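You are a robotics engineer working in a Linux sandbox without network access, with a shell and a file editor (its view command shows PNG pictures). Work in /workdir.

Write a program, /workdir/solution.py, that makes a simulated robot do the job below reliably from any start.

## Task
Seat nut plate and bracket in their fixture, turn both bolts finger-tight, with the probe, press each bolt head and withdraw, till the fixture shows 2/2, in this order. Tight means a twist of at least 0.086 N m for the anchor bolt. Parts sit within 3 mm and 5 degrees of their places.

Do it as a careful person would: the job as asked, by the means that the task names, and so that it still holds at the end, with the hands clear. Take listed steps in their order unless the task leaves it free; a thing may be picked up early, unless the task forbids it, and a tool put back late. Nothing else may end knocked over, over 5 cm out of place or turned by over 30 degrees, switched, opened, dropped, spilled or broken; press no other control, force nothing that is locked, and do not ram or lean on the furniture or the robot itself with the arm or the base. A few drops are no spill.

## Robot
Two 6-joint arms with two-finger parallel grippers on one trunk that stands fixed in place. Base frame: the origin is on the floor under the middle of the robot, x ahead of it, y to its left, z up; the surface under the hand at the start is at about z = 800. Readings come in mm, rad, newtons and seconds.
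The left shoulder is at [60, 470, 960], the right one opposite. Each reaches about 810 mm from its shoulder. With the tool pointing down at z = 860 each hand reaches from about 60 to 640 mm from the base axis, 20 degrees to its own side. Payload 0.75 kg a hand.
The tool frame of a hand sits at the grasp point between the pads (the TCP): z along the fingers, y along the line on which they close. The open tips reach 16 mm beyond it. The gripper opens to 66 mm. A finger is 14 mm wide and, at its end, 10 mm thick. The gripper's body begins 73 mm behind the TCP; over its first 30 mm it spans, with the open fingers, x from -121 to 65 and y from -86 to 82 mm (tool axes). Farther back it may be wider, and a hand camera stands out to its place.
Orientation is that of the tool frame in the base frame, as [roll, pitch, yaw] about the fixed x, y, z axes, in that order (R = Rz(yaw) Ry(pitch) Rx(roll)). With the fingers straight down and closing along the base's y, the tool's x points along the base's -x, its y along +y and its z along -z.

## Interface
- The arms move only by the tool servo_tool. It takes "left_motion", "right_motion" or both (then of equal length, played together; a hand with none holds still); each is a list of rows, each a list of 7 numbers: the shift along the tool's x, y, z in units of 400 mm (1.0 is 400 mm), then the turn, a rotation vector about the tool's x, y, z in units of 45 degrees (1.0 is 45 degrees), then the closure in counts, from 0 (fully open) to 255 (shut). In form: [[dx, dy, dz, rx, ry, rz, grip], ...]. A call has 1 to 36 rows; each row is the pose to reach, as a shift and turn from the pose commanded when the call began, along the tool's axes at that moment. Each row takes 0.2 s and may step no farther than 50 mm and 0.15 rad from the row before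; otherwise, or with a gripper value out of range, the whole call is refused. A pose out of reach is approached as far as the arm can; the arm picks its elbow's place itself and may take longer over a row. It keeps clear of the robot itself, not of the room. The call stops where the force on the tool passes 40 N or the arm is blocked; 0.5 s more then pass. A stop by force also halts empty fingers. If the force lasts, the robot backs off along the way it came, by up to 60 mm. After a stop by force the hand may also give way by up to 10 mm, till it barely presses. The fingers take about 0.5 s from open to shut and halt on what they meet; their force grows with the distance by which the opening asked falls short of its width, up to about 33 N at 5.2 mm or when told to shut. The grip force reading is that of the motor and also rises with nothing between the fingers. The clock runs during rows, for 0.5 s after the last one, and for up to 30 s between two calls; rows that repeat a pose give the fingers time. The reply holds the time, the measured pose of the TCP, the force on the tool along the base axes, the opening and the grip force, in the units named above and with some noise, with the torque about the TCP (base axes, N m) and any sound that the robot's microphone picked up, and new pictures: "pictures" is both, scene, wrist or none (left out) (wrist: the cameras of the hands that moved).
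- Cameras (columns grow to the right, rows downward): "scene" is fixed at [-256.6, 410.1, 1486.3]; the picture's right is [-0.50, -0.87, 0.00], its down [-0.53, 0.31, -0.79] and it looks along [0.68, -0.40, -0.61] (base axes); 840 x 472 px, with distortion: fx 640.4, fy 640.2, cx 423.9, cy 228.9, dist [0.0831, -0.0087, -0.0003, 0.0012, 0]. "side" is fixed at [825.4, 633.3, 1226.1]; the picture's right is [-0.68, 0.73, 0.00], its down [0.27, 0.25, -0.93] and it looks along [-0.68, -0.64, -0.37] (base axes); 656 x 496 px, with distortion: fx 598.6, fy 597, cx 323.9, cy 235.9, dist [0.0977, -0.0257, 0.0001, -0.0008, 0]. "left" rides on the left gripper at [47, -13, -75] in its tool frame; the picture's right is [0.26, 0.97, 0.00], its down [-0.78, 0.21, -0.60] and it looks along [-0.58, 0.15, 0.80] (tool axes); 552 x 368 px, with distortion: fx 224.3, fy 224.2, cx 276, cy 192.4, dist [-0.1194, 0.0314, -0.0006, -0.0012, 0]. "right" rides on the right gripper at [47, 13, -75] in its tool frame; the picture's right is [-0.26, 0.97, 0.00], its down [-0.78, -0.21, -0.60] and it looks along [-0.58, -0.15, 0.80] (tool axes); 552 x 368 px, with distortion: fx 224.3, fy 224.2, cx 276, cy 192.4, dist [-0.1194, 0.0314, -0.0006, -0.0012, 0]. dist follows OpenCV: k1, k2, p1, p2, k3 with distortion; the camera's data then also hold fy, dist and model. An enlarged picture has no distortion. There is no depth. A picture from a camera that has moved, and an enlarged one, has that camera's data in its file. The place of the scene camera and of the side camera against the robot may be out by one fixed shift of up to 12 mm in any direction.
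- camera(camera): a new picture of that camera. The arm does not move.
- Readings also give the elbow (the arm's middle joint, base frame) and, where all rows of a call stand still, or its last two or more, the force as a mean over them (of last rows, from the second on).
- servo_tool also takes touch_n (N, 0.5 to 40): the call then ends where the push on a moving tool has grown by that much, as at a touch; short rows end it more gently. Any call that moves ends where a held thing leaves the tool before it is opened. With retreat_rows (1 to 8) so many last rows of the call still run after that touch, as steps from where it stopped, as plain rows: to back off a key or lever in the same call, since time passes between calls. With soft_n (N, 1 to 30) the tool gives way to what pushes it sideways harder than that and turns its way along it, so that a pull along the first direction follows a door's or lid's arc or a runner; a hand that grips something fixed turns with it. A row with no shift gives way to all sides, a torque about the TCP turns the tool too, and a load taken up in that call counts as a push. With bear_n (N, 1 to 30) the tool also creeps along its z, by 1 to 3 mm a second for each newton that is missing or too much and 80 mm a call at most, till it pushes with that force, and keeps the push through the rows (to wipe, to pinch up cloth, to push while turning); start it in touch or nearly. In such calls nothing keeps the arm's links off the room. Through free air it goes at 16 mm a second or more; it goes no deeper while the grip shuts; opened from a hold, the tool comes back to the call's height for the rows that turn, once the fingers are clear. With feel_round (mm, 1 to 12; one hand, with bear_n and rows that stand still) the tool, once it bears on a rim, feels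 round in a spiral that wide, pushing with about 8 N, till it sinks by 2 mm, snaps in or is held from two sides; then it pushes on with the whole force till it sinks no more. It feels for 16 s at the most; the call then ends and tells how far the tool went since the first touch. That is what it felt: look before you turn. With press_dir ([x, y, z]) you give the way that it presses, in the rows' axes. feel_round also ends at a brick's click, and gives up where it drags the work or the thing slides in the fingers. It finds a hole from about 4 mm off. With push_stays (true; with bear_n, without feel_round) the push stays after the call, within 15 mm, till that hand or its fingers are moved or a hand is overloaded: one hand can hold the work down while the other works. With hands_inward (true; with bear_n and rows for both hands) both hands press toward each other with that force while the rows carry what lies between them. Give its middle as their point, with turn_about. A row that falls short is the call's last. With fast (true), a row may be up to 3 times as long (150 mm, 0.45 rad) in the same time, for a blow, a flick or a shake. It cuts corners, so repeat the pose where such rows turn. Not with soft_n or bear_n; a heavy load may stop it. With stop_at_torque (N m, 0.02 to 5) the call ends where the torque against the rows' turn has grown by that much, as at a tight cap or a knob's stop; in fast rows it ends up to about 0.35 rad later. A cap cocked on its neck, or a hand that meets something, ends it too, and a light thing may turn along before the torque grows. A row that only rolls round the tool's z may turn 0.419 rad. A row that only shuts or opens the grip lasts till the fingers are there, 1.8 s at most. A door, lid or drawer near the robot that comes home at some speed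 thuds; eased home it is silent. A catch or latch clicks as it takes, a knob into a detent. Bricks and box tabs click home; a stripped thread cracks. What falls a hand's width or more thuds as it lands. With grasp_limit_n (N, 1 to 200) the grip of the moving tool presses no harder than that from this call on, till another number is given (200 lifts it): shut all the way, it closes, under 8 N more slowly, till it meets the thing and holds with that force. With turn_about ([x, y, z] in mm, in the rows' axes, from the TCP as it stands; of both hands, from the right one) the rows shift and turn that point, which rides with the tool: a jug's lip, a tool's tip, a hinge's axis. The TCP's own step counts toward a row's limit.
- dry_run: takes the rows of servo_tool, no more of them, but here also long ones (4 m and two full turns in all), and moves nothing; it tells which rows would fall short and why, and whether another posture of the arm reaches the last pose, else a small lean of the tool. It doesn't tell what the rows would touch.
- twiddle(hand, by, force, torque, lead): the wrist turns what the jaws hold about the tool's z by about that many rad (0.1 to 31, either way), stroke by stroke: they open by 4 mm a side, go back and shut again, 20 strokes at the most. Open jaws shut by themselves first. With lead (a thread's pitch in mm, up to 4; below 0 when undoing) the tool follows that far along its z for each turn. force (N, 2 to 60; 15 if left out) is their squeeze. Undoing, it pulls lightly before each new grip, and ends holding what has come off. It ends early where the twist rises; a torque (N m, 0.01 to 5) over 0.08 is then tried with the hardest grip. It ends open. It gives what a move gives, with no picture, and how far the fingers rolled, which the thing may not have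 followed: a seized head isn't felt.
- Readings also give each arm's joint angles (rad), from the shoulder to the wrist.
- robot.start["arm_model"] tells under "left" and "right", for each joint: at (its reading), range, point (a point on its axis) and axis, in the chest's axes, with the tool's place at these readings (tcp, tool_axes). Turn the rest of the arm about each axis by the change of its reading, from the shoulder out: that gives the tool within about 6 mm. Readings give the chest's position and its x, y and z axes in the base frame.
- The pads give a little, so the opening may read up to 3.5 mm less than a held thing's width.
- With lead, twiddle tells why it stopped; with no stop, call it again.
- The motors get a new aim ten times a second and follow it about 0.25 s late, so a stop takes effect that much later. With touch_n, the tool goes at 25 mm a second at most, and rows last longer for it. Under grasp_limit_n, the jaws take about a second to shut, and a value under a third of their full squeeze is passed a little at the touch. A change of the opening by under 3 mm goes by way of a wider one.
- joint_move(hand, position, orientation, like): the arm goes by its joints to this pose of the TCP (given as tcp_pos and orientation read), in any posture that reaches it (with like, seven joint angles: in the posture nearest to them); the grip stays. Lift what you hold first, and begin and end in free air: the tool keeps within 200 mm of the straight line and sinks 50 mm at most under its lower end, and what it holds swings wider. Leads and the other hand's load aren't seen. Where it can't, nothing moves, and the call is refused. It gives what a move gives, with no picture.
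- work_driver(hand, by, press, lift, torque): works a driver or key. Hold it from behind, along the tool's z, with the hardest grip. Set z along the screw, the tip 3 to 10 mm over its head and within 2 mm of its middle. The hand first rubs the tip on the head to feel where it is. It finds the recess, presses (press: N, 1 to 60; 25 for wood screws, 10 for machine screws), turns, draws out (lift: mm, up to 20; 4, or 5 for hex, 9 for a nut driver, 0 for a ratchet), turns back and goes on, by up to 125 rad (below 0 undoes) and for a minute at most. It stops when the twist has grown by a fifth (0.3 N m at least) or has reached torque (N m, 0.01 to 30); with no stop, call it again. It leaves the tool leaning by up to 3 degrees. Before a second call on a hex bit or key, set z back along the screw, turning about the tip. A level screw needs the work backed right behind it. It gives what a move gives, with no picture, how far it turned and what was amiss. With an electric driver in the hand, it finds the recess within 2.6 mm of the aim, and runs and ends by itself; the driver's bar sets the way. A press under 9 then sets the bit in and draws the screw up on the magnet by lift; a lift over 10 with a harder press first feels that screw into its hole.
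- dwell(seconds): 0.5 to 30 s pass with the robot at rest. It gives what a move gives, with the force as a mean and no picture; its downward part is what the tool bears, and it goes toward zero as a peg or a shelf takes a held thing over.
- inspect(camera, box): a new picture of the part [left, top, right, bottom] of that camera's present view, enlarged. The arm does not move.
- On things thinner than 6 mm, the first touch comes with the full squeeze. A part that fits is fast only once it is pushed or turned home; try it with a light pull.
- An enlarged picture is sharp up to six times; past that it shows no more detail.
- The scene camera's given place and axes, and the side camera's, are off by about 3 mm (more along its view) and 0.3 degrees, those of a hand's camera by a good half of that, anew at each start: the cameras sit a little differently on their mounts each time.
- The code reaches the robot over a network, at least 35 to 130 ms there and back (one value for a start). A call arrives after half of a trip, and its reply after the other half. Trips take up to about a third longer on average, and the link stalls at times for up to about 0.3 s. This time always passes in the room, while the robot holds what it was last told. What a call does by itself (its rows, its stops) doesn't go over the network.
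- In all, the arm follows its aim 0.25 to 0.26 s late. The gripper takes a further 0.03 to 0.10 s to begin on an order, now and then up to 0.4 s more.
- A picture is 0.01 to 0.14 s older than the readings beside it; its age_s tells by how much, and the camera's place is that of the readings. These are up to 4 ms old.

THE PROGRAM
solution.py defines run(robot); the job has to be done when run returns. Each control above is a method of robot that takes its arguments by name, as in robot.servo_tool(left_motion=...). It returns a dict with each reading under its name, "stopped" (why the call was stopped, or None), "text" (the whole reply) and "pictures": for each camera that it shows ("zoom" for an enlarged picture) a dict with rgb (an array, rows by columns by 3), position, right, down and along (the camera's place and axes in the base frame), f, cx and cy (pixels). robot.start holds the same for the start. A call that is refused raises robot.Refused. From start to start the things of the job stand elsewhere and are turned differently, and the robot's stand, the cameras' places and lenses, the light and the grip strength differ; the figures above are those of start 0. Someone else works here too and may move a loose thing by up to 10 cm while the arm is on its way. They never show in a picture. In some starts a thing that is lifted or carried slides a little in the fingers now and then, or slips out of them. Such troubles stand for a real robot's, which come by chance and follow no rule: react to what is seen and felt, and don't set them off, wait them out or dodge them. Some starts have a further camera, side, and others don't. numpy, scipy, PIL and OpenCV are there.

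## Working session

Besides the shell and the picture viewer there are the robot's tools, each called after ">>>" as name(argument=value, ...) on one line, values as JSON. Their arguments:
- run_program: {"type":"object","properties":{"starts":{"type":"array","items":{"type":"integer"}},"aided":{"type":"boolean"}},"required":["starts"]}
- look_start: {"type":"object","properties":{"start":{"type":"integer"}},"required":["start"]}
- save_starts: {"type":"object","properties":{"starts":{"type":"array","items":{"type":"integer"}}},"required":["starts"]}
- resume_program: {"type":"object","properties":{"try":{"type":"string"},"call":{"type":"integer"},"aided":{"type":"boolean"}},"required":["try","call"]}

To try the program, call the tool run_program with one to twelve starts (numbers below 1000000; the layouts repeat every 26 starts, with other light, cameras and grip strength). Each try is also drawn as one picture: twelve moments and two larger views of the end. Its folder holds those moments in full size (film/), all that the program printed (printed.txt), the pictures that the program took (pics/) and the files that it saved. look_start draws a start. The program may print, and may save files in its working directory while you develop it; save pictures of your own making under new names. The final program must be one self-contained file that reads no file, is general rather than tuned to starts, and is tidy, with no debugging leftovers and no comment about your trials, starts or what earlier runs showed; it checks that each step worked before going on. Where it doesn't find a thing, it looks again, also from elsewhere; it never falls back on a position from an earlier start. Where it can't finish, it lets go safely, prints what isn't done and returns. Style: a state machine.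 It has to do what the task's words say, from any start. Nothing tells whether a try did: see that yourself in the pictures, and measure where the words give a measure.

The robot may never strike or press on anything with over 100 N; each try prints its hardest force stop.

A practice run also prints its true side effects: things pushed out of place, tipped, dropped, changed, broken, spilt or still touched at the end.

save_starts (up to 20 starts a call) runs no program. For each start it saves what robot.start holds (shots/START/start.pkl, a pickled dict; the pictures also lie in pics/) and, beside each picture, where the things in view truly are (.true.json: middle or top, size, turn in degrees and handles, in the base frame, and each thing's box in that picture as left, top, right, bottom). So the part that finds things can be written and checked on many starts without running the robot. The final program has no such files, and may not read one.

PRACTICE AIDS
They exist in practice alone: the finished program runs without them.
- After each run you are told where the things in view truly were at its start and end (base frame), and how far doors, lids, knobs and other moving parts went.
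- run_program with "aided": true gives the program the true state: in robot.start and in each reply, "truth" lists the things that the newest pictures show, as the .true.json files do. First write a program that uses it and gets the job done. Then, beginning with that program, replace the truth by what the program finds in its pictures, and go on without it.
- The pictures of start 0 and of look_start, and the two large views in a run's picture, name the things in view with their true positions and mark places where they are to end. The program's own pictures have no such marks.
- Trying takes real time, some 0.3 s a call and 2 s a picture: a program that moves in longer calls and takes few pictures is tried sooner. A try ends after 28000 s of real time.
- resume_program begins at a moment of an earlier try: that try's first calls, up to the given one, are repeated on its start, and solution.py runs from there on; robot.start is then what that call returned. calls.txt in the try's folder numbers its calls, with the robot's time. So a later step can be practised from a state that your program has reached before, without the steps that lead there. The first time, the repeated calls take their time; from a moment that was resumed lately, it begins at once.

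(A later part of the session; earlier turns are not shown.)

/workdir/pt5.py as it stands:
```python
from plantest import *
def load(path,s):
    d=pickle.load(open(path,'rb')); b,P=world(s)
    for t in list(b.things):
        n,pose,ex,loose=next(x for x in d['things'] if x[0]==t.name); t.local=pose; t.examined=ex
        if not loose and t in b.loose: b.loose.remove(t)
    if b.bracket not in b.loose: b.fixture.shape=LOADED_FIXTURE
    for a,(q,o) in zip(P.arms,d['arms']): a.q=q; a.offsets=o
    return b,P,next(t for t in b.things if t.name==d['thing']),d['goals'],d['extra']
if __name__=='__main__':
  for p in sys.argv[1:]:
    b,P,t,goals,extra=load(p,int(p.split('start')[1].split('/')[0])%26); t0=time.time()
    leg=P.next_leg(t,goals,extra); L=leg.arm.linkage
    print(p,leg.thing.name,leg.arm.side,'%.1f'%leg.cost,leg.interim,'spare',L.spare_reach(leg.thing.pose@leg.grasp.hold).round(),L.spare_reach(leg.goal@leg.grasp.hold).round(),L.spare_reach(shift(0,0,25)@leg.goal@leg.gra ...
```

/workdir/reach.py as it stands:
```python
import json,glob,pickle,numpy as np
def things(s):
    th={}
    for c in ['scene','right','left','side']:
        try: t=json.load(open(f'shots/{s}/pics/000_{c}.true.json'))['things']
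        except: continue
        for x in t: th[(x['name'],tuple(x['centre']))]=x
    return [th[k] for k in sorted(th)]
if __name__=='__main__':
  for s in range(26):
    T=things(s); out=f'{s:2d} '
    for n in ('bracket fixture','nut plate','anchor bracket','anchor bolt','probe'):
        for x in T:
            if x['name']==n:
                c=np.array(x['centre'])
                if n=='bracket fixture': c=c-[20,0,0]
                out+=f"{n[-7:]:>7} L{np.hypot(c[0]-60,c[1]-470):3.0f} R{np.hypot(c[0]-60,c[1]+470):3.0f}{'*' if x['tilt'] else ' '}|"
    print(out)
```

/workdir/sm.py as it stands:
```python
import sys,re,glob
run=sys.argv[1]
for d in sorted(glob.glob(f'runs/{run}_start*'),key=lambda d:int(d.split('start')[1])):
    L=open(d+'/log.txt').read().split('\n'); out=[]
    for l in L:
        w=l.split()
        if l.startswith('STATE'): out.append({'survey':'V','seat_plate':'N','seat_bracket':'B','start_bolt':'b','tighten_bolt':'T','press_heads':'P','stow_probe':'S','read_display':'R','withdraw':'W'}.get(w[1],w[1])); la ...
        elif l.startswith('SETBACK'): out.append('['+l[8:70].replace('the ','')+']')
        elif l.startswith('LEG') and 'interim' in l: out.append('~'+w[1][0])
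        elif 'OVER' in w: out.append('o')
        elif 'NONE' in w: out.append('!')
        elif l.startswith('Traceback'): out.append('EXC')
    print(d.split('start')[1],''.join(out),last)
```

```bash
cd /workdir; cat src/k_scout.py; cat prog.py test10.py
```

```text
# ---------------------------------------------------------------- looking for things

def slanted(heading):
    """A line of sight that runs down at a slant, toward a heading."""
    return np.array([0.6 * np.cos(heading), 0.6 * np.sin(heading), -0.8])


def wobbles(shape, turns):
    return np.array([shift(shape.middle) @ rotation @ shift(-shape.middle) for rotation in turns])


def turn_grid(*degrees):
    return [turn(np.array(vector) * DEG) for vector in itertools.product(*degrees)]


def orange_spots(view):
    hsv = cv2.cvtColor(cv2.GaussianBlur(view.rgb, (0, 0), 1), cv2.COLOR_RGB2HSV)
    _, _, stats, middles = cv2.connectedComponentsWithStats(cv2.inRange(hsv, (4, 140, 90), (17, 255, 255)))
    return [middles[k + 1] for k in np.argsort(-stats[1:, 4])[:5] if stats[k + 1, 4] > 40]


def probes_behind(view, pixel):
    """The poses of a probe that stands, leans or lies on the bench with its cap at this pixel."""
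    caps = LYING[PROBE][:, :3] @ (0, 0, PROBE_CAP, 1)
    return [shift(view.on_level(pixel, TABLE + cap[2]) - cap) @ pose for cap, pose in zip(caps, LYING[PROBE])]


def lying_poses(shape, tilts):
    """Poses at rest on z = 0, for pairs of a tilt and the headings that go with it, in degrees."""
    return np.array([resting(shape, 0, 0, heading * DEG, tilt * DEG, 0) for tilt, headings in tilts for heading in headings])


LYING = {PLATE: lying_poses(PLATE, [(0, range(0, 180, 5)), (90, range(0, 180, 5))]),
         BRACKET: lying_poses(BRACKET, [(0, range(0, 360, 3))]),
         BLOCK: lying_poses(BLOCK, [(0, range(0, 180, 5))]),
         HOLDER: lying_poses(HOLDER, [(0, range(0, 360, 6))]),
         BOLT: lying_poses(BOLT, [(0, (0, 20, 40)), (180, (0, 20, 40)), (35, range(0, 360, 30)),
                                  (66, range(0, 360, 15)), (112, range(0, 360, 15))]),
         PROBE: lying_poses(PROBE, [(0, (0,))] + [(tilt, range(0, 360, 6)) for tilt in (12, 24, 34, 42, 49, 57, 66, 77, 88.5)])}
WOBBLES = {PLATE: wobbles(PLATE, turn_grid(range(-10, 11, 5), range(-24, 25, 12), range(-8, 9, 4))),
           BRACKET: wobbles(BRACKET, turn_grid(range(-10, 11, 5), range(-24, 25, 8), range(-6, 7, 3))),
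           BLOCK: wobbles(BLOCK, turn_grid((0,), (0,), range(-8, 9, 4))),
           HOLDER: wobbles(HOLDER, turn_grid((0,), (0,), range(-8, 9, 4))),
           PROBE: wobbles(PROBE, turn_grid(range(-12, 13, 3), range(-12, 13, 3), (0,))),
           BOLT: wobbles(BOLT, [turn(Z * heading) @ turn(Y * tilt) @ turn(Z * (spin - heading)) for tilt in np.linspace(0, np.pi, 11)
                                for heading in np.linspace(0, 2 * np.pi, int(20 * np.sin(tilt)) + 1, endpoint=False)
                                for spin in np.arange(3) * 20 * DEG])}
LOOSE = spread((8, 8, 12), 7)


class Scout:
    """Carries the hands' cameras about and finds the things on the bench."""
    SIGHT = unit(np.array([-0.15, 0.0, 1.0]))       # the middle of what a hand's camera sees past the fingers

    def __init__(self, robot):
        self.robot, self.belief = robot, Belief()
        self.bench = Bench(self.belief)
        self.arms = [Arm(robot, side, self.belief) for side in ('left', 'right')]
        self.cameras = {arm: Camera(robot, arm.side, self.belief, arm) for arm in self.arms}
        self.fixed_cameras = [Camera(robot, name, self.belief) for name in ('scene', 'side') if name in robot.start['pictures']]
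        self.planner, self.overview = Planner(self.bench, self.arms), []

    @staticmethod
    def rest_pose(arm):
        return shift(arm.linkage.shoulder + (230, 0, 130)) @ DOWN

    def at_rest(self, arm):
        return length(arm.pose[:3, 3] - self.rest_pose(arm)[:3, 3]) < 40

    def park(self, arm):
        if not self.at_rest(arm):
            arm.follow(self.planner.route(arm, self.rest_pose(arm)), 40)

    def travel(self, arm, target):
        for other in self.arms:
            if other is not arm:
                self.park(other)
        arm.follow(self.planner.route(arm, target), 14 if arm.held else 40)

    def rise(self, arm, height=0.0):
        """Lifts a hand straight up, at least this far, till it and what it holds are clear of everything."""
        obstacles, linkage = self.bench.obstacles(), arm.linkage

        def lifted(lift):
            return linkage.eased(linkage.solve(shift(0, 0, lift) @ arm.pose, spare=5))
        height = least_lift(lambda lift: self.planner.room(arm, lifted(lift), arm.gap, obstacles, arm.held), 6, np.arange(height, 240, 6))
        if height:
            arm.glide(linkage.tool(lifted(height)), pace=5)

    def go_see(self, point, distance, arms=None, along=-Z, turned=0.0, thing=None):
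        """Brings a hand's camera to where it sees a point: if it can, along that direction and turned so about it."""
        aims = np.array([turn(Z * heading) @ turn(Y * tilt) @ turn(Z * (roll - heading)) @ DOWN
                         for tilt in np.array([0, 15, 30, 45]) * DEG for heading in np.arange(12 if tilt else 1) * 30 * DEG
                         for roll in np.arange(8) * 45 * DEG])
        sights = aims[:, :3, :3] @ self.SIGHT
        wishes = 12 * (1 - sights @ along) + 1.5 * (1 + aims[:, :2, 0] @ (np.cos(turned), np.sin(turned)))
        options = []
        for arm, stretch in itertools.product(arms or self.arms, (1, 1.25, 1.6)):
            poses = shift(point) @ aims @ shift(-self.cameras[arm].local[:3, 3] - stretch * distance * self.SIGHT)
            costs = self.planner.strain(arm, poses, upright=0) + wishes + 5 * (stretch - 1) + 1.0 * self.at_rest(arm)
            options += [(cost, arm, pose) for cost, pose in zip(costs, poses) if cost < np.inf]
        obstacles = self.bench.obstacles()
        solids = [(other.shape, inverse(other.pose)) for other in self.bench.things
                  if other.found and other.rider is None and thing not in (None, other)]
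        for fussy, (_, arm, pose) in itertools.product((True, False), sorted(options, key=lambda option: option[0])):
            eye = carry(pose, self.cameras[arm].local[:3, 3])
            target = (point + 12 * unit(eye - point))[None]
            if fussy and any(shape.hides(carry(back, eye), carry(back, target), 4)[0] for shape, back in solids):
                continue
            if self.bench.clearance(*self.bench.arm_cloud(arm, arm.linkage.solve(pose), arm.gap, arm.held), obstacles) >= 12:
                self.travel(arm, pose)
                return arm
        raise Setback('no hand can get a view of the place')

    def look(self, arm, *things, border=12, least=0.45):
        """One picture around some things, and whether each was found in it."""
        view = self.cameras[arm].shoot(np.vstack([carry(thing.pose, thing.shape.corners) for thing in things]), border)
        return [self.bench.track(thing, view, least) for thing in things]

    def picture(self, camera, points=None, border=10, seen=None):
        view = camera.shoot(points, border)
        if view is None:
            raise Setback(f'the {camera.name} camera does not see the place')
        view.blockers = self.bench.blockers(view, seen)
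        return view

    def find_fixture(self):
        """Looks along the bench till the fixture shows, and then sets both arms' errors by it."""
        fixture = self.bench.fixture
        for turns, x, y in itertools.product((np.arange(-2, 3), np.arange(120)), (400, 500, 320), (0, 220, -220)):
            arm = self.go_see(np.array([x, y, TABLE]), 400)
            self.cameras[arm].calibrate()
            places = np.array([(x + dx, y + dy, TABLE) for dx in (-80, 0, 80) for dy in range(-200, 201, 100)])
            view = self.picture(self.cameras[arm], places, 70)
            top = view.from_above(places, 170, 0.8)
            fits = [fit for place in places for fit in
                    top.search(FIXTURE, [shift(place) @ turn(Z * k * 3 * DEG) for k in turns], 55, level=True)[:1]]
            for fit in sorted(fits, key=lambda fit: -fit.support * min(fit.seen + 0.3, 1))[:2]:
                say('   fixture candidate', fit.pose[:3, 3], fit.support, fit.seen)
                self.bench.set_down(fixture, fit.pose, (25, 25, 0.3), (0.1, 0.1, 4))
                if self.take_bearings(arm):
                    return
                fixture.local = None
        raise Setback('the fixture is nowhere to be seen')

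    def take_bearings(self, arm):
        """Learns an arm's errors from views of the fixture; tells whether it showed."""
        fixture, shown = self.bench.fixture, 0
        for along, turned in ((-Z, 0), (slanted(0.5), 0.9), (slanted(-0.5), -0.9), (slanted(0), 0)):
            self.go_see(fixture.pose[:3, 3], 320, [arm], along, turned, fixture)
            self.cameras[arm].calibrate()
            view = self.picture(self.cameras[arm], carry(fixture.pose, FIXTURE.corners), 15 if shown else 60)
            shown += self.bench.track(fixture, view, least=0.55)
            if shown == 3:
                break
        return shown > 0

    def survey_patch(self, centre, half, along=-Z):
        """A picture of a patch of the bench, with the patch's tiles."""
        fixture = self.bench.fixture.pose
        counts = np.ceil(np.array(half) / 50)
        tiles = carry(fixture, [(centre[0] + x, centre[1] + y, 0) for x, y in itertools.product(
            *((np.arange(n) - (n - 1) / 2) * 2 * h / n for n, h in zip(counts, half)))])
        middle = tiles.mean(axis=0)
        arm = self.go_see(middle, 130 + 3 * half[1], along=along, turned=np.sign(middle[1]) * np.pi / 2 * (half[0] > half[1]))
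        return self.picture(self.cameras[arm], tiles, 65), tiles

    def survey_strip(self, offset=0, along=-Z):
        return [self.survey_patch((20, y), (150, 90), along) for y in range(offset + 380, -420, -180)]

    def scan(self, thing, view, tiles):
        """Rough poses at which a picture may show a thing."""
        shape = thing.shape
        fingers = view.blockers[-1:] if view.source.rider else []
        known = [(other.shape, other.pose, 0.6) for other in self.bench.things if other.found and other is not thing]
        view.blockers = known + fingers
        if shape is PROBE:
            rough = [fit for pixel in orange_spots(view) for fit in view.search(PROBE, probes_behind(view, pixel), 5)[:3]]
        else:
            top = view.from_above(tiles, 50 + shape.radius, 1.2 / shape.grain)
            for other, pose, _ in view.blockers:
                top.pass_over(other, pose, whole=other not in (FIXTURE, LOADED_FIXTURE, BRACKET))
            rough = [fit for tile in tiles for fit in top.search(shape, shift(tile) @ LYING[shape], 55, level=True)[:2]]
        rough = sorted((fit for fit in rough if self.bench.holds(carry(fit.pose, shape.middle))), key=lambda fit: -fit.merit)[:6]
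        for fit in rough:
            while fit.pose[2, 3] < TABLE + 90 and not self.bench.admits(thing, fit.pose, 3):
                fit.pose = shift(3 * unit(view.eye - fit.pose[:3, 3])) @ fit.pose
        fits = [view.refine(shape, fit.pose, fit.pose, spread((3, 3, 5), 3), 2.4 * shape.grain) for fit in rough]
        return [Fit(fit.pose, min(fit.support, 1.5 * first.support), fit.seen) for first, fit in zip(rough, fits)]

    def surveys(self, thing):
        """Sets of pictures in which to seek a thing: those at hand, its last place, then the whole strip from new sides."""
        if thing.last_seen is None:
            yield self.overview
        for half, along in ((70, -Z), (140, -Z), (110, slanted(1.2)), (110, slanted(-1.2))) if thing.last_seen is not None else ():
            x, y, _ = carry(inverse(self.bench.fixture.pose), thing.last_seen)
            yield [self.survey_patch((np.clip(x, half - 130, 170 - half), y + side * half / 2), (half, 70), along)
                   for side in ((0,) if half == 70 else (1, -1))]
        for offset, along in ((90, -Z), (45, slanted(1.4)), (135, slanted(-1.4))):
            self.overview = self.survey_strip(offset, along)
            yield self.overview

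    def locate(self, thing):
        """Makes sure of where a thing lies; if it is not where it was, it is sought."""
        if thing.rider is not None or thing.examined or thing.found and self.examine(thing):
            return
        if thing.found:
            self.bench.lose(thing)
        refuted = []
        for patches in self.surveys(thing):
            if thing.shape is PROBE:
                cameras = self.fixed_cameras + [self.cameras[arm] for arm in self.arms]
                patches = patches + [(self.picture(camera), None) for camera in cameras]
            fits = []
            for patch in patches:
                fresh = [fit for fit in self.scan(thing, *patch)
                         if sum(length((carry(fit.pose, thing.shape.middle) - spot)[:2]) < 20 for spot in refuted) < 2]
                fits = sorted(fits + fresh, key=lambda fit: -fit.merit)
                if fits and fits[0].merit > 0.69 and not refuted:
                    break
            say('   SCAN', thing.name, [(carry(f.pose, thing.shape.middle).round().astype(int).tolist(), round(f.support, 2), round(float(f.seen), 2)) for f in fits[:5]])
            tried = 0
            for fit in fits:
                middle = carry(fit.pose, thing.shape.middle)
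                if tried < 2 and fit.merit > 0.36 and not (tried and any(length((middle - spot)[:2]) < 20 for spot in refuted)):
                    self.bench.set_down(thing, fit.pose, 5, 5)
                    if self.examine(thing):
                        return
                    refuted.append(middle)
                    thing.local, tried = None, tried + 1
        raise Setback(f'the {thing.name} is nowhere to be seen')

    def sight_upright(self, bolt, foot):
        """Follows a bolt that is expected to stand at a place on the fixture from three sides; tells whether it does."""
        bench, before = self.bench, bolt.local
        bench.set_down(bolt, shift(foot), (1.5, 1.5, 3), (1, 1, 20))
        for along in (-Z, slanted(0.9), slanted(-0.9)):
            arm = self.go_see(bolt.middle, 170, along=along, thing=bolt)
            self.look(arm, bench.fixture, bench.bracket)
            bolt.examined = self.bench.track(bolt, self.picture(self.cameras[arm], bolt.middle, 35), least=0.5)
            if not bolt.examined:
                bolt.local = before
                break
        return bolt.examined

    def close_up(self, thing, along):
        """A close picture of a thing, and the poses that fit it best."""
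        shape, fixture = thing.shape, self.bench.fixture
        arm = self.go_see(thing.middle, 140 + 1.7 * shape.radius, along=along, thing=thing)
        if length(thing.middle - fixture.middle) < 120:
            self.look(arm, fixture)
        view = self.picture(self.cameras[arm], carry(thing.pose, shape.corners), 22, thing)
        rough = view.search(shape, thing.pose @ WOBBLES[shape], 22)[:10]
        fits = [view.refine(shape, fit.pose, fit.pose, LOOSE, 2.4 * shape.grain) for fit in rough]
        return view, sorted((fit for fit in fits if self.bench.holds(carry(fit.pose, shape.middle))), key=lambda fit: -fit.merit)[:4]

    def examine(self, thing):
        """Pins a roughly known thing down from two sides; tells whether it is really there."""
        shape, looks, best = thing.shape, [], Fit(None)
        across = wrapped(heading_of(thing.pose) + (np.pi / 2 if shape in STANCES else 0), np.pi)
        across = 0.0 if shape in STANCES and tilt_of(thing.pose) < 20 * DEG else across
        for along in (-Z, slanted(across), slanted(across + 1.3), slanted(across - 1.3)):
            looks.append(self.close_up(thing, along))
            for pair in looks[:-1]:
                for (view, fits), (other, _) in itertools.permutations((pair, looks[-1])):
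                    if unit(view.eye - thing.middle) @ unit(other.eye - thing.middle) < np.cos((17 if len(looks) < 4 else 9) * DEG):
                        agreed = [view.agree(other, shape, fit, LOOSE) for fit in fits]
                        sound = [fit for fit in agreed if fit.seen > 0.3 and self.bench.admits(thing, fit.pose, 2.5 + shape.radius / 8)]
                        best = max([best, *sound], key=lambda fit: fit.merit)
            single = max((fit for _, fits in looks for fit in fits), key=lambda fit: fit.merit, default=Fit(None))
            EXAMINED(self, thing, looks, single, best)
            if best.merit > 0.6 - 0.025 * len(looks):
                self.bench.settle_at(thing, best.pose)
                self.bench.track(thing, looks[-1][0])
                return True
            if len(looks) > 1 and single.merit < 0.48:
                break
            if single.merit > 0.48:
                thing.local = single.pose
        return False
import pickle,time,traceback
LOG=open('log.txt','w')
T0=time.time(); NSET=0
class Abort(BaseException): pass
def say(*a,**k):
    global NSET
    if a and isinstance(a[0],str) and a[0]=='STATE': a=a+('%.0f min'%((time.time()-T0)/60),)
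    print(*a,file=LOG,flush=True,**k)
    NSET+=bool(a) and isinstance(a[0],str) and a[0]=='SETBACK'
    if NSET>MAXSET or time.time()-T0>60*MAXMIN: raise Abort()
MAXSET,MAXMIN=6,85
np.set_printoptions(linewidth=200,suppress=True,precision=2)
def tw(t): return np.r_[t[:3],t[3:]/DEG].round(2)
class Spy:
    def __init__(s,r): s.r=r; s.start=r.start; s.Refused=r.Refused; s.n=0; s.truth=r.start.get('truth')
    known={}
    def watch(s,k):
        for x in s.truth or []:
            if x['name'] in ('nut plate','anchor bracket','probe','bolt block','anchor bolt'):
                old=s.known.setdefault(x['name'],[]); c=np.array(x['centre'])
                if not any(length(c-o)<6 for o in old): old.append(c); say('   ',s.n,'TRUTHNEW',x['name'],x['centre'],x['yaw'],x['tilt'])
    def __getattr__(s,k):
        def f(**kw):
            s.n+=1; r=getattr(s.r,k)(**kw); s.truth=r.get('truth',s.truth)
            s.watch(k)
            extra=[x for x in r['text'].split('\n') if not x.startswith(('left_','right_','chest','t:','taken','stops so far')) and 'joints allow' not in x and 'of its own' not in x]
            if extra: say('   ',s.n,k,'TEXT',extra)
            return r
        return f
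SPY=None
def draw(view,items,text):
    im=view.rgb[:,:,::-1].copy()
    for n,(shape,pose) in enumerate(items):
        for p in view.outline(shape,pose)[1]: cv2.circle(im,tuple(np.round(p*16).astype(int).tolist()),10,[(0,0,255),(0,200,0)][n],-1,cv2.LINE_AA,4)
    cv2.putText(im,text,(5,22),0,.7,(0,0,0),4); cv2.putText(im,text,(5,22),0,.7,(0,255,255),1)
    return im
_locate=View.locate; NAMES={FIXTURE:'fix',LOADED_FIXTURE:'fixL',PLATE:'plate',BRACKET:'bracket',BOLT:'bolt',PROBE:'probe',HOLDER:'holder',BLOCK:'block'}
def locate(v,shape,expected,doubt):
    f=_locate(v,shape,expected,doubt); n=NAMES.get(shape,'?')
    if QUIET: return f
    say('   ',SPY.n,'fit',n,'sup %.2f seen %.2f'%(f.support,f.seen),tw(twist_between(expected,f.pose)),'sd',tw(np.sqrt(np.diag(doubt))))
    cv2.imwrite('f%03d_%s.jpg'%(SPY.n,n),draw(v,[(shape,f.pose)],'%d %s %.2f'%(SPY.n,n,f.support)))
    return f
View.locate=locate
_settle=Arm.settle
def settle(a,target,point=(0,0,10),**k):
    n=SPY.n; m0=a.miss(target,point); r=_settle(a,target,point,**k); say('   ',SPY.n,'settle',SPY.n-n,tw(m0),'->',tw(a.miss(target,point)),'z %.1f'%a.pose[2,3],'F',a.force); return r
Arm.settle=settle
_gap=Arm.set_gap
def set_gap(a,gap,*p): _gap(a,gap,*p); say('   ',SPY.n,'gap asked %.1f got %.1f'%(gap,a.gap),*p)
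Arm.set_gap=set_gap
def from_truth(H,truth):
    b=H.bench; bolts=iter(b.bolts); rng=np.random.default_rng(0)
    for x in sorted(truth,key=lambda x:x['name']!='bracket fixture'):
        t={'bracket fixture':b.fixture,'nut plate':b.plate,'anchor bracket':b.bracket,'probe':b.probe,'bolt block':b.block}.get(x['name']) or (next(bolts) if x['name']=='anchor bolt' else None)
        if t: b.set_down(t,shift(*x['centre'][:2],800)@turn(Z*(x['yaw']+90)*DEG),(2,2,.3),(.2,.2,20 if t.shape is BOLT else 1))
    b.set_down(b.holder,b.fixture.pose@shift(57.5,-190,0),1,.3)
def run(robot):
    global SPY
    SPY=Spy(robot)
    try: test(SPY)
    except Abort: print('ABORT')
    except Exception: LOG.write(traceback.format_exc()); LOG.flush(); print('EXC')
_play=Arm.play
def play(a,path,*p,**k):
    q0=a.joints.copy()
    try: _play(a,path,*p,**k)
    finally:
        if VERBOSE: say('     ',SPY.n,'play',len(path),'go',tw(twist_between(a.linkage.tool(q0),a.linkage.tool(path[-1])))[:3].round(1),'left',tw(twist_between(a.pose,a.linkage.tool(path[-1]))).round(1),'dq',((path[-1]-q0)*1000).round().astype(int),'e',((path[-1]-a.joints)*1000).round().astype(int),'F',a.force.round().astype(int))
Arm.play=play
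VERBOSE=False

def EXAMINED(H,thing,looks,single,best):
    say('   ',SPY.n,'EXAM',thing.name,len(looks),'here',[round(f.merit,2) for f in looks[-1][1]],'both %.2f'%best.merit,'' if best.pose is None else '%s tilt %.1f'%(carry(best.pose,thing.shape.middle).round(1),tilt_of(best.pose)/DEG))
    v,fits=looks[-1]; items=[(thing.shape,f.pose) for f in fits[:1]]+([(thing.shape,best.pose)] if best.pose is not None else [])
    cv2.imwrite('f%03d_exam.jpg'%SPY.n,draw(v,items,'%d %s %.2f %.2f'%(SPY.n,thing.name,fits[0].merit if fits else 0,best.merit)))
_agree=View.agree
def agree(v,*a):
    global QUIET
    QUIET=True
    try: return _agree(v,*a)
    finally: QUIET=False
View.agree=agree; QUIET=False
TN={'bracket':'anchor bracket','nut plate':'nut plate','probe':'probe','fixture':'bracket fixture','block':'bolt block','holder':'-'}
SEEN={}
def TRUTH(thing):
    xs=[x for x in SPY.truth or [] if x['name']==TN.get(thing.name,'anchor bolt')]
    near=thing.middle if thing.found else thing.last_seen
    xs.sort(key=lambda x:length(np.array(x['centre'])-near))
    return (xs[0]['centre'],xs[0]['yaw'],xs[0]['tilt']) if xs else None
_loc=Scout.locate
def s_locate(H,thing):
    if thing.rider is not None or thing.examined: return
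    t=time.time(); n=SPY.n; _loc(H,thing); say('LOCATED',thing.name,thing.middle.round(1),'tilt %.1f'%(tilt_of(thing.pose)/DEG),'TRUE',TRUTH(thing),'%d calls %.0fs'%(SPY.n-n,time.time()-t))
Scout.locate=s_locate
_nl=Planner.next_leg
def nl(P,*a):
    pickle.dump(dict(things=[(t.name,t.pose if t.found else None,t.examined,t in P.bench.loose) for t in P.bench.things],arms=[(x.q,x.offsets) for x in P.arms],thing=a[0].name,goals=a[1],extra=a[2]),open('leg%03d.pkl'%SPY.n,'wb'))
    t=time.time(); leg=_nl(P,*a); ln=lambda T:np.degrees(np.arccos(np.clip(-T[2,2],-1,1)))
    if leg.arm is None: say('LEG NONE','%.1fs'%(time.time()-t)); return leg
    say('LEG',leg.thing.name,leg.arm.side,'cost %.1f'%leg.cost,'interim' if leg.interim else '','w',leg.grasp.width,'at',leg.grasp.hold[:3,3].round(),'lean %.0f/%.0f'%(ln(leg.thing.pose@leg.grasp.hold),ln(leg.goal@leg.grasp.hold)),'%.1fs'%(time.time()-t)); return leg
Planner.next_leg=nl

_ef=Planner.end_for
def ef(P,thing,*a):
    g=_ef(P,thing,*a); say('   ENDFOR',thing.name,'NONE' if g is None else (g[:3,3]-P.bench.fixture.pose[:3,3]).round(),'hold',inverse(thing.local)[:3,3].round(1),'tilt %.1f'%(tilt_of(thing.pose)/DEG)); return g
Planner.end_for=ef
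def test(robot): Job(robot).carry_out(); say('END',SPY.n)
```

```bash
cd /workdir; cat src/a_geometry.py src/c_models.py src/f_belief.py; cat tools.py
```

```text
import collections
import contextlib
import itertools

import cv2
import numpy as np
from scipy.spatial import ConvexHull
from scipy.spatial.transform import Rotation

DEG = np.pi / 180
X, Y, Z = np.eye(3)


# ---------------------------------------------------------------- geometry (mm, rad, 4 x 4 poses)

def shift(*xyz):
    pose = np.eye(4)
    pose[:3, 3] = np.ravel(xyz)
    return pose


def turn(vector):
    pose = np.eye(4)
    pose[:3, :3] = cv2.Rodrigues(np.asarray(vector, float))[0]
    return pose


def frame(origin, x, y, z):
    pose = shift(origin)
    pose[:3, :3] = np.column_stack([x, y, z])
    return pose


def inverse(pose):
    back = np.eye(4)
    back[:3, :3] = pose[:3, :3].T
    back[:3, 3] = -pose[:3, :3].T @ pose[:3, 3]
    return back


def carry(pose, points):
    return np.asarray(points, float) @ pose[:3, :3].T + pose[:3, 3]


def unit(v):
    return v / np.maximum(np.linalg.norm(v, axis=-1, keepdims=True), 1e-9)


def length(v):
    return float(np.linalg.norm(v))


def rotation_vector(pose):
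    return Rotation.from_matrix(pose[:3, :3]).as_rotvec()


def nudged(pose, twist):
    """The pose, shifted by twist[:3] and turned about its own origin by twist[3:], both in the outer axes."""
    moved = turn(twist[3:]) @ pose
    moved[:3, 3] = pose[:3, 3] + twist[:3]
    return moved


def twist_between(start, end):
    return np.r_[end[:3, 3] - start[:3, 3], rotation_vector(end @ inverse(start))]


def cross_matrix(v):
    return np.array([[0, -v[2], v[1]], [v[2], 0, -v[0]], [-v[1], v[0], 0]])


def lever(arm):
    """Maps a twist about one point to the same motion about a point that lies `arm` from it."""
    matrix = np.eye(6)
    matrix[:3, 3:] = -cross_matrix(arm)
    return matrix


def spread(mm, degrees, axes=np.eye(4)):
    """The covariance of a twist, from its standard deviations along and about the axes of a pose."""
    sigma = np.r_[np.broadcast_to(mm, 3), np.broadcast_to(degrees, 3) * DEG]
    scaled = np.kron(np.eye(2), axes[:3, :3]) * sigma
    return scaled @ scaled.T


def wrapped(angle, period=2 * np.pi):
    return (angle + period / 2) % period - period / 2


# ---------------------------------------------------------------- the things of the job, each standing on z = 0

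TABLE = 800.0
DECK, REST = 12.0, 26.0                         # heights of the fixture's plate and of the bracket's rests
NEST_X, HOLE_Y = -17.8, 30.0                    # the two bolt holes, on the fixture
PINS, PIN_HEIGHT = ((-25.9, 70.0), (-7.9, -70.0)), 16.8
BRACKET_X, SHEET = -10.8, 2.2                   # the seated bracket's origin, and its thickness
SHANK, BOLT_TOP, PITCH = 16.0, 26.0, 1.5
BOLT_STARTED, BOLT_HOME = 24.0, 14.0            # height of a bolt's tip as it stands in its nut, and when it is tight
PROBE_CAP, SOCKET = 168.0, 5.5                  # the middle of the probe's cap, and how far its end goes over a head
HOLDER_FLOOR, HOLDER_RIM = 7.8, 58.3
SCREEN = ((38.8, 50.0, 82.4), (38.8, -50.0, 82.4), (38.8, -50.0, 60.5), (38.8, 50.0, 60.5))


def fixture_shape(loaded=False):
    solids = [box((-67.3, 67.3), (-105, 105), (0, DECK)), box((38.8, 66), (-59.3, 59.3), (DECK, 87)),
              box((-61.4, -50.5), (-55, 55), (DECK - 0.05, DECK + 0.05), dark=True, mark=True),
              box((38.75, 38.85), (-50, 50), (60.5, 82.4), dark=True, mark=True)]
    black = dict(dark=True, creases=False)
    for side, pin in zip((1, -1), PINS):
        solids += [lathe([(4, REST), (4, REST + 11), (1.8, REST + PIN_HEIGHT)], pin, 16)]
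        solids += [lathe([(5, DECK), (5, DECK + 1)], (x, side * 95.2), 16, **black) for x in (-57.6, 57.6)]
        if not loaded:
            solids += [lathe([(10.8, DECK), (10.8, REST - 0.4)], pin, dark=True),
                       box((NEST_X - 16.7, NEST_X + 16.7), (side * 50.9, side * 55.7), (DECK, 18.8), **black)]
            solids += [box((NEST_X + k * 12.9, NEST_X + k * 16.7), (side * 34.4, side * 50.9), (DECK, 18.8), **black)
                       for k in (1, -1)]
    return Shape(solids, 3)


def bracket_shape():
    half = [(-31, 73), (-19, 85), (28, 85), (31, 82)]
    solids = [prism(half + [(x, -y) for x, y in half], (0, SHEET))]
    solids += [Solid([(x, side * y, z) for x in (28, 31) for side in (1, -1) for y, z in outline])
               for outline in (((80, SHEET), (80, 13.6), (40, 19.7)), ((40, 19.69), (24, 37.8)))]
    solids += [disc(6.3, SHEET, (NEST_X - BRACKET_X, y)) for y in (-HOLE_Y, HOLE_Y)]
    solids += [disc(4.8, SHEET, (x - BRACKET_X, y)) for x, y in PINS]
    solids += [box((-21, 28), (y - 1.9, y + 1.9), (SHEET - 0.05, SHEET + 0.05), mark=True) for y in (-52.2, 0, 52.2)]
    solids += [Solid([(x + e, y, 24.4 + z) for e in (-0.05, 0.05) for y, z in rounded(13, 5.4, 4.5)], mark=True)
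               for x in (28, 31)]
    return Shape(solids, 3)


def finger_shape(gap, whole=False):
    """Both fingers, in the tool's frame: their tapering ends, or the whole of them."""
    levels = [((8.7, -1.3), (0, 1.7), 15.5), ((18.8, -19.4), (5, 24.4), -36)]
    levels += [((28, -28), (5, 25.7), -50), ((28, -28), (5, 25.7), -70)] if whole else []
    return Shape([Solid([(x, side * (gap / 2 + y), z) for xs, ys, z in levels for x in xs for y in ys],
                        dark=True, creases=False) for side in (1, -1)], 30 if whole else 1.5)


FIXTURE, LOADED_FIXTURE, BRACKET = fixture_shape(), fixture_shape(loaded=True), bracket_shape()
PLATE = Shape([prism(rounded(11.9, 50, 2.5), (0, 14))] + [disc(6.1, 14, (0, y)) for y in (-HOLE_Y, HOLE_Y)],
              2.5, np.pi, tint=(0.5, 0.5, -1))
BOLT = Shape([lathe([(4.2, 0), (4.9, 0.8), (4.9, SHANK)], sides=20),
              lathe([(11, SHANK), (11, SHANK + 1.2), (7.5, SHANK + 2.3)]),
              lathe([(8.08, SHANK + 1.8), (8.08, BOLT_TOP - 0.5)], sides=6)], 1.2, np.pi / 3)
PROBE = Shape([lathe([(13, 0), (13, 26), (9, 30)], dark=True), lathe([(9, 30), (9, 42)], dark=True),
               lathe([(9.3, 42), (9.3, 57)]), lathe([(9, 57), (9, 68)], dark=True),
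               lathe([(10.5, 68), (17, 79), (17, 85)]), lathe([(16, 85), (16, 153)], dark=True),
               lathe([(17, 153), (17, 176), (14, 180)])], 3, 0)
HOLDER = Shape([box((-35, 35), (-35, 35), (0, HOLDER_FLOOR), dark=True), lathe([(21.1, HOLDER_FLOOR), (21.1, HOLDER_RIM)]),
                disc(17.3, HOLDER_RIM), box((-33.3, -23.1), (-20, 20), (7.75, 7.85), mark=True)], 3)
BLOCK = Shape([prism(rounded(16, 40, 3), (0, 21.8))] + [disc(5.8, 21.8, (0, y), dark=True) for y in (-22, 22)],
              2.5, np.pi, tint=(-1, 0, 1))

# the tilts at which the round things can rest
BOLT_ON_TIP, BOLT_HEAD_UP, BOLT_HEAD_DOWN, BOLT_ON_HEAD = np.array([0, 66, 112, 180]) * DEG
STANCES = {BOLT: (BOLT_ON_TIP, BOLT_HEAD_UP, BOLT_HEAD_DOWN, BOLT_ON_HEAD), PROBE: (0, 88.5 * DEG)}


def unspun(shape, pose, like):
    """A round thing's pose, turned about its own z to come nearest to another pose."""
    axes = pose[:3, :3].T @ like[:3, :3]
    return pose @ turn(Z * np.arctan2(axes[1, 0] - axes[0, 1], axes[0, 0] + axes[1, 1])) if shape in STANCES else pose


def resting(shape, x, y, heading=0.0, tilt=0.0, level=TABLE):
    """A thing's pose on the bench, its middle at x, y and its z tilted toward the heading."""
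    pose = turn(Z * heading) @ turn(Y * tilt)
    middle = carry(pose, shape.middle)
    return shift(x - middle[0], y - middle[1], level - carry(pose, shape.corners)[:, 2].min()) @ pose


def tilt_of(pose):
    return float(np.arccos(np.clip(pose[2, 2], -1, 1)))


def nearest_stance(pose):
    return min(STANCES[BOLT], key=lambda tilt: abs(tilt - tilt_of(pose)))


def heading_of(pose):
    """Where a tilted thing's z points, or an upright one's x."""
    return float(np.arctan2(*pose[1::-1, 2 if 20 * DEG < tilt_of(pose) < 160 * DEG else 0]))


# ---------------------------------------------------------------- what is believed, and how surely

class Belief:
    """One Kalman filter over the joints' offsets, the cameras' mounts and the things' poses: six numbers a part."""

    def __init__(self):
        self.parts, self.covariance = [], np.zeros((0, 0))

    def block(self, part):
        if part not in self.parts:
            self.parts.append(part)
            self.covariance = np.pad(self.covariance, (0, 6))
        return slice(6 * self.parts.index(part), 6 * self.parts.index(part) + 6)

    def reset(self, part, doubt, links=()):
        """Gives a part a fresh error: one of its own with this covariance, on top of that of the linked parts."""
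        block = self.block(part)
        shared, total = self.reading(links) @ self.covariance, self.doubt(links) + doubt
        self.covariance[block], self.covariance[:, block] = shared, shared.T
        self.covariance[block, block] = total

    def loosen(self, part, doubt):
        block = self.block(part)
        self.covariance[block, block] += doubt

    def reading(self, links):
        matrix = np.zeros((6, len(self.covariance)))
        for part, link in links:
            matrix[:, self.block(part)] += link
        return matrix

    def doubt(self, links):
        matrix = self.reading(links)
        return matrix @ self.covariance @ matrix.T

    def learn(self, links, doubt, twist, information):
        """Takes in that a fit, begun with this doubt, moved by this twist and gained this information."""
        gain = self.covariance @ self.reading(links).T @ np.linalg.inv(doubt)
        self.covariance -= gain @ (doubt - np.linalg.inv(np.linalg.inv(doubt) + information)) @ gain.T
        self.covariance = (self.covariance + self.covariance.T) / 2
        for part, correction in zip(self.parts, (gain @ twist).reshape(-1, 6)):
            part.correct(correction)


class Body:
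    """Something with an estimated pose: in the base frame, or in the frame of the hand that it rides on."""

    def __init__(self, name, shape=None):
        self.name, self.shape, self.local, self.rider = name, shape, None, None
        self.examined, self.last_seen = False, None

    @property
    def found(self):
        return self.local is not None

    @property
    def pose(self):
        return self.local if self.rider is None else self.rider.pose @ self.local

    @property
    def middle(self):
        return carry(self.pose, self.shape.middle)

    def correct(self, twist):
        self.local = nudged(self.local, twist)

    def links(self, point):
        """How the errors of the filter's parts move a point that is fixed to this body."""
        if self.rider is None:
            return [(self, lever(point - self.pose[:3, 3]))]
        tool = self.rider.pose
        return [(self, lever(point - self.pose[:3, 3]) @ np.kron(np.eye(2), tool[:3, :3])),
                (self.rider, lever(point - tool[:3, 3]) @ self.rider.jacobian)]
import glob,pickle
def src(*names):
    return ''.join(open(f).read() for f in sorted(glob.glob('/workdir/src/*.py')) if not names or f.split('/')[-1][0] in names)
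from grid import grid
import cv2,numpy as np
def draw(view,items,k=1.0,text=None):
    im=cv2.resize(view.rgb[:,:,::-1],None,fx=k,fy=k,interpolation=cv2.INTER_CUBIC)
    for n,(shape,pose) in enumerate(items):
        _,px,nr,w,dark,_=view.outline(shape,pose)
        for p,d in zip(px,dark):
            cv2.circle(im,tuple(np.round(((p+.5)*k-.5)*16).astype(int).tolist()),14,[(0,0,255),(0,200,0),(255,0,255),(255,128,0)][n%4],-1,cv2.LINE_AA,4)
    if text: cv2.putText(im,text,(5,22),0,.7,(0,0,0),4); cv2.putText(im,text,(5,22),0,.7,(0,255,255),1)
    return im
def rect(view,pose,xr,yr,k=5,gridmm=10):
    xs=np.arange(xr[0],xr[1],1/k); ys=np.arange(yr[1],yr[0],-1/k)
    P=np.stack([*np.meshgrid(xs,ys),np.zeros((len(ys),len(xs)))],-1)@pose[:3,:3].T+pose[:3,3]
    im=cv2.remap(view.rgb[:,:,::-1],view.project(P).astype(np.float32),None,cv2.INTER_CUBIC)
    o=im.copy()
    for x in range(int(np.ceil(xr[0]/gridmm))*gridmm,int(xr[1]),gridmm):
        u=int(round((x-xr[0])*k)); cv2.line(o,(u,0),(u,9999),(0,0,255),1); cv2.putText(im,str(x),(u+2,12),0,.4,(255,0,0),1);cv2.putText(o,str(x),(u+2,12),0,.4,(255,0,0),1)
    for y in range(int(np.ceil(yr[0]/gridmm))*gridmm,int(yr[1]),gridmm):
        v=int(round((yr[1]-y)*k)); cv2.line(o,(0,v),(9999,v),(0,0,255),1); cv2.putText(im,str(y),(2,v-2),0,.4,(255,0,0),1);cv2.putText(o,str(y),(2,v-2),0,.4,(255,0,0),1)
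    return cv2.addWeighted(im,.65,o,.35,0)
```

```bash
cd /workdir; python sm.py 042 2>/dev/null | awk '/start75/,/start76/' | head -90; cat pt6.py; cat plantest.py | head -50
```

```text
from pt5 import *
np.set_printoptions(precision=2)
b,P,t,goals,extra=load(sys.argv[1],int(sys.argv[1].split('start')[1].split('/')[0])%26)
leg=P.next_leg(t,goals,extra); a=leg.arm; L=a.linkage; th=leg.thing
print(th.name,a.side,leg.cost,leg.goal[:3,3],'offsets',a.offsets)
tool=shift(0,0,18)@th.pose@leg.grasp.hold; a.q=L.solve(tool)-a.offsets; a.gap=leg.grasp.width
b.take_up(th,a,inverse(leg.grasp.hold))
path=P.route(a,shift(0,0,22)@leg.goal@leg.grasp.hold); obs=b.obstacles()
for q in path[::2]:
    T=L.tool(q); J=L.jacobian(q).copy(); J[:3]/=1000
    F=np.abs(np.linalg.inv(J.T)[:3]*np.array([.5,2.5,1.5,.25,.3,.15])).sum(1)
    print((T@th.local)[:3,3].round(),'tilt %.0f'%(tilt_of(T@th.local)/DEG),'q',q,'spare %.0f'%L.spare_reach(T),'room %.0f'%P.room(a,q,a.gap,obs,th,30),'F',F.round())
import pickle,time,sys
from tools import src
from reach import things
exec(src(*'abcdefghij'))
np.set_printoptions(linewidth=200,suppress=True,precision=0)
class R: pass
def world(s):
    r=R(); r.start=pickle.load(open(f'shots/{s}/start.pkl','rb')); be=Belief(); b=Bench(be); arms=[Arm(r,k,be) for k in('left','right')]
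    bolts=iter(b.bolts)
    for x in sorted(things(s),key=lambda x:x['name']!='bracket fixture'):
        t={'bracket fixture':b.fixture,'nut plate':b.plate,'anchor bracket':b.bracket,'probe':b.probe,'bolt block':b.block}.get(x['name']) or (next(bolts,None) if x['name']=='anchor bolt' else None)
        if t:
            tilt=x.get('tilt',0)*DEG if t.shape in STANCES else 0
            if t is b.probe and tilt>.3: tilt=0; x['centre']=[569,-320,0]
            if 'yaw' not in x: x['yaw']=0
            b.set_down(t,resting(t.shape,*x['centre'][:2],(x['yaw']+90)*DEG,tilt if tilt>.5 else 0)@turn(Z*s*1.3*(t.shape in STANCES)),1,1)
    b.set_down(b.holder,b.fixture.pose@shift(57.5,-190,0),1,.3)
    for t in b.things: t.examined=True
    return b,Planner(b,arms)
if __name__=='__main__':
  for s in map(int,sys.argv[1:]):
    b,P=world(s); F=b.fixture.pose; out=[]; t0=time.time()
    for t,rel in ((b.plate,shift(NEST_X,0,DECK)),(b.bracket,shift(BRACKET_X,0,REST)),(b.bolts[0],shift(NEST_X,30,REST-2)),(b.bolts[1],shift(NEST_X,-30,REST-2)),(b.probe,shift(NEST_X,0,38))):
        if not t.found: out.append(t.name+' unseen'); continue
        o={'nut plate':'N','bracket':'B','probe':'P'}.get(t.name,'b')+':'
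        goals,extra=turned_copies(t.shape,F@rel),0.0
        if t is b.bracket: H=np.arange(7,15.1,1.); goals=np.array([shift(0,0,h)@F@rel for h in H]); extra=((H-7)/5)**2+2*np.maximum(H-13,0)
        for k in range(5):
            leg=P.next_leg(t,goals,extra)
            if leg.arm is None: o+=' NONE'; break
            ln=lambda T:np.degrees(np.arccos(np.clip(-T[2,2],-1,1)))
            o+=' %s%s%.0f(%d/%d w%d)'%('' if leg.thing is t else '['+leg.thing.name[:5]+']',leg.arm.side[0],leg.cost,round(ln(leg.thing.pose@leg.grasp.hold)),round(ln(leg.goal@leg.grasp.hold)),leg.grasp.width)
            if leg.interim: o+='>%d@%d,%d'%(round(tilt_of(leg.goal)/DEG),*(leg.goal[:2,3]-F[:2,3]))
            leg.thing.local=leg.goal
            if not leg.interim: break
        if t is b.bracket: o+='h%.0f g%.0f'%(t.local[2,3]-800-REST,carry(leg.grasp.hold,(0,0,12.2))[2] if leg.arm else 0); t.local=F@rel
        b.loose.remove(t)
        if t.shape is BOLT:
            c,a,att,r=P.turning(t); o+=' T%.0f'%c+('' if a is None else '%s %.0f %.1f'%(a.side[0],ln(att),r[1]-r[0]))
        out.append(o)
    print(s,'%.0fs'%(time.time()-t0),' | '.join(out),flush=True)
```

```bash
cd /workdir; grep -nE "^(STATE|SETBACK|LEG|LOCATED)|TRUTHNEW|stopped" runs/042_start75/log.txt | cut -c1-220 | head -90; cat pt5.py
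```

```text
2:STATE survey 0 0 min
3:    1 TRUTHNEW nut plate [328.0, 297.0, 807.0] 122.0 0
4:    1 TRUTHNEW anchor bracket [478.0, 253.0, 819.0] 91.0 0
5:    1 TRUTHNEW anchor bolt [345.0, 208.0, 813.0] -105.0 0
6:    1 TRUTHNEW anchor bolt [504.0, -106.0, 813.0] -56.0 0
7:    1 TRUTHNEW probe [440.0, -177.0, 890.0] -106.0 0
8:    2 TRUTHNEW bolt block [305.0, -100.0, 811.0] -90.0 0
22:LOCATED probe [ 444.2 -174.9  889.9] tilt 0.2 TRUE ([440.0, -177.0, 890.0], -106.0, 0) 8 calls 239s
27:LOCATED holder [417.7 -97.6 829.1] tilt 0.2 TRUE None 4 calls 136s
33:LOCATED block [307.4 -97.5 810.8] tilt 0.3 TRUE ([305.0, -100.0, 811.0], -90.0, 0) 6 calls 115s
38:LOCATED bracket [479.4 256.4 819. ] tilt 0.1 TRUE ([478.0, 253.0, 819.0], 91.0, 0) 5 calls 267s
43:LOCATED nut plate [328.4 299.4 807. ] tilt 0.2 TRUE ([328.0, 297.0, 807.0], 122.0, 0) 4 calls 109s
48:LOCATED first bolt [347.  210.1 812.8] tilt 0.0 TRUE ([345.0, 208.0, 813.0], -105.0, 0) 4 calls 263s
55:LOCATED second bolt [ 506.  -103.6  812.8] tilt 0.0 TRUE ([504.0, -106.0, 813.0], -56.0, 0) 9 calls 522s
56:STATE seat_plate 69 29 min
58:LEG nut plate left cost 0.1  w 23.8 at [ 0.  0. 20.] lean 0/0 1.4s
67:    83 TRUTHNEW nut plate [325.0, 299.0, 821.0] 122.0 1
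72:    85 TRUTHNEW nut plate [342.0, 92.0, 844.0] 90.0 2
77:    88 TRUTHNEW nut plate [338.0, 92.0, 835.0] 90.0 3
82:    92 TRUTHNEW nut plate [338.0, 92.0, 829.0] 91.0 2
84:    104 TRUTHNEW nut plate [339.0, 91.0, 821.0] 90.0 1
90:STATE seat_plate 109 32 min
98:LOCATED nut plate [343.2  93.5 816.7] tilt 2.3 TRUE ([339.0, 91.0, 819.0], 90.0, 0) 10 calls 109s
100:STATE seat_bracket 119 34 min
102:LEG bracket left cost 3.9  w 3 at [30. -0. 38.] lean 0/0 9.5s
111:    138 TRUTHNEW anchor bracket [476.0, 254.0, 835.0] 91.0 1
116:    140 TRUTHNEW anchor bracket [452.0, 196.0, 925.0] 48.0 1
117:    141 TRUTHNEW anchor bracket [403.0, 134.0, 941.0] -11.0 1
118:    142 TRUTHNEW anchor bracket [358.0, 98.0, 934.0] -69.0 1
119:    143 TRUTHNEW anchor bracket [346.0, 88.0, 883.0] -90.0 1
124:    146 TRUTHNEW anchor bracket [345.0, 90.0, 871.0] -90.0 1
129:    149 TRUTHNEW anchor bracket [346.0, 90.0, 865.0] -90.0 1
131:    159 TRUTHNEW anchor bracket [345.0, 90.0, 858.0] -90.0 1
136:    164 TRUTHNEW anchor bracket [347.0, 90.0, 845.0] -90.0 2
138:STATE seat_bracket 165 38 min
144:LOCATED bracket [351.2  91.9 844.9] tilt 0.5 TRUE ([347.0, 90.0, 845.0], -90.0, 1) 6 calls 131s
146:STATE start_bolt 171 40 min
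148:LEG first bolt left cost 0.1  w 16 at [-0. -0. 36.] lean 0/0 7.3s
159:    187 TRUTHNEW anchor bolt [346.0, 208.0, 830.0] -105.0 1
164:    189 TRUTHNEW anchor bolt [341.0, 120.0, 862.0] -105.0 1
170:    192 TRUTHNEW anchor bolt [341.0, 119.0, 852.0] -105.0 0
176:    195 TRUTHNEW anchor bolt [340.0, 120.0, 846.0] -105.0 0
183:    201 TRUTHNEW anchor bolt [340.0, 120.0, 840.0] -105.0 0
194:STATE start_bolt 208 42 min
205:STATE tighten_bolt 217 43 min
222:    236 TRUTHNEW anchor bolt [340.0, 120.0, 834.0] 41.0 1
246:    264 TRUTHNEW anchor bolt [340.0, 120.0, 828.0] -20.0 2
254:    276 servo_tool TEXT ['stopped in row 11 (left hand): the torque grew by the amount asked; the commanded pose is now the measured one']
255:STOP the left arm stopped in row 11 (left hand): the torque grew by the amount asked; the commanded pose is now the measured one
263:    283 servo_tool TEXT ['stopped in row 3 (left hand): the torque grew by the amount asked; the commanded pose is now the measured one']
264:STOP the left arm stopped in row 3 (left hand): the torque grew by the amount asked; the commanded pose is now the measured one
277:STATE start_bolt 294 47 min
279:LEG probe left cost 18.3 interim w 34 at [ -4.   7. 116.] lean 56/56 19.8s
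288:    317 TRUTHNEW probe [439.0, -176.0, 899.0] -107.0 1
293:    319 TRUTHNEW probe [433.0, -159.0, 924.0] -105.0 8
294:    319 servo_tool TEXT ['stopped in row 10 (left hand): the force on the tool passed its limit at 40 N (the readings are from after the stop); the commanded pose is now the measured one']
295:SETBACK the left arm stopped in row 10 (left hand): the force on the tool passed its limit at 40 N (the readings are from after the stop); the commanded pose is now the measured one
296:STATE start_bolt 319 49 min
298:    321 TRUTHNEW probe [432.0, -159.0, 941.0] -105.0 9
302:    324 TRUTHNEW probe [424.0, -149.0, 905.0] -105.0 12
303:    324 servo_tool TEXT ['stopped in row 4 (left hand): the force on the tool passed its limit at 40 N (the readings are from after the stop); the commanded pose is now the measured one']
304:SETBACK the left arm stopped in row 4 (left hand): the force on the tool passed its limit at 40 N (the readings are from after the stop); the commanded pose is now the measured one
305:STATE start_bolt 324 49 min
307:    326 TRUTHNEW probe [424.0, -149.0, 913.0] -105.0 13
308:    328 TRUTHNEW probe [415.0, -141.0, 899.0] -109.0 9
309:    328 servo_tool TEXT ['stopped in row 9 (left hand): the force on the tool passed its limit at 40 N (the readings are from after the stop); the commanded pose is now the measured one']
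310:SETBACK the left arm stopped in row 9 (left hand): the force on the tool passed its limit at 40 N (the readings are from after the stop); the commanded pose is now the measured one
311:STATE start_bolt 328 49 min
313:    330 TRUTHNEW probe [413.0, -141.0, 908.0] -109.0 10
314:    332 TRUTHNEW probe [400.0, -130.0, 899.0] -111.0 9
315:    332 servo_tool TEXT ['stopped in row 10 (left hand): the force on the tool passed its limit at 40 N (the readings are from after the stop); the commanded pose is now the measured one']
316:SETBACK the left arm stopped in row 10 (left hand): the force on the tool passed its limit at 40 N (the readings are from after the stop); the commanded pose is now the measured one
317:STATE start_bolt 332 49 min
319:    334 TRUTHNEW probe [399.0, -129.0, 907.0] -111.0 10
320:    336 TRUTHNEW probe [394.0, -123.0, 899.0] -112.0 9
324:    338 TRUTHNEW probe [364.0, -4.0, 918.0] -92.0 2
325:    338 servo_tool TEXT ['stopped in row 20 (left hand): the force on the tool passed its limit at 40 N (the readings are from after the stop); the commanded pose is now the measured one']
326:SETBACK the left arm stopped in row 20 (left hand): the force on the tool passed its limit at 40 N (the readings are from after the stop); the commanded pose is now the measured one
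327:STATE start_bolt 338 50 min
329:    340 TRUTHNEW probe [368.0, -4.0, 938.0] -92.0 1
330:    341 TRUTHNEW probe [367.0, -3.0, 931.0] -92.0 1
334:    343 TRUTHNEW probe [356.0, 12.0, 921.0] -91.0 5
335:    343 servo_tool TEXT ['stopped in row 7 (left hand): the force on the tool passed its limit at 40 N (the readings are from after the stop); the commanded pose is now the measured one']
336:SETBACK the left arm stopped in row 7 (left hand): the force on the tool passed its limit at 40 N (the readings are from after the stop); the commanded pose is now the measured one
337:STATE start_bolt 343 50 min
339:    345 TRUTHNEW probe [357.0, 15.0, 938.0] -91.0 5
343:    348 TRUTHNEW probe [363.0, 249.0, 910.0] -38.0 28
344:    349 TRUTHNEW probe [372.0, 367.0, 915.0] -23.0 42
351:SETBACK the probe does not show between the fingers
352:STATE start_bolt 351 50 min
from plantest import *
def load(path,s):
    d=pickle.load(open(path,'rb')); b,P=world(s)
    for t in list(b.things):
        n,pose,ex,loose=next(x for x in d['things'] if x[0]==t.name); t.local=pose; t.examined=ex
        if not loose and t in b.loose: b.loose.remove(t)
    if b.bracket not in b.loose: b.fixture.shape=LOADED_FIXTURE
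    for a,(q,o) in zip(P.arms,d['arms']): a.q=q; a.offsets=o
    return b,P,next(t for t in b.things if t.name==d['thing']),d['goals'],d['extra']
if __name__=='__main__':
  for p in sys.argv[1:]:
    b,P,t,goals,extra=load(p,int(p.split('start')[1].split('/')[0])%26); t0=time.time()
    leg=P.next_leg(t,goals,extra); L=leg.arm.linkage
    print(p,leg.thing.name,leg.arm.side,'%.1f'%leg.cost,leg.interim,'spare',L.spare_reach(leg.thing.pose@leg.grasp.hold).round(),L.spare_reach(leg.goal@leg.grasp.hold).round(),L.spare_reach(shift(0,0,25)@leg.goal@leg.grasp.hold).round(),'%.0fs'%(time.time()-t0))
```

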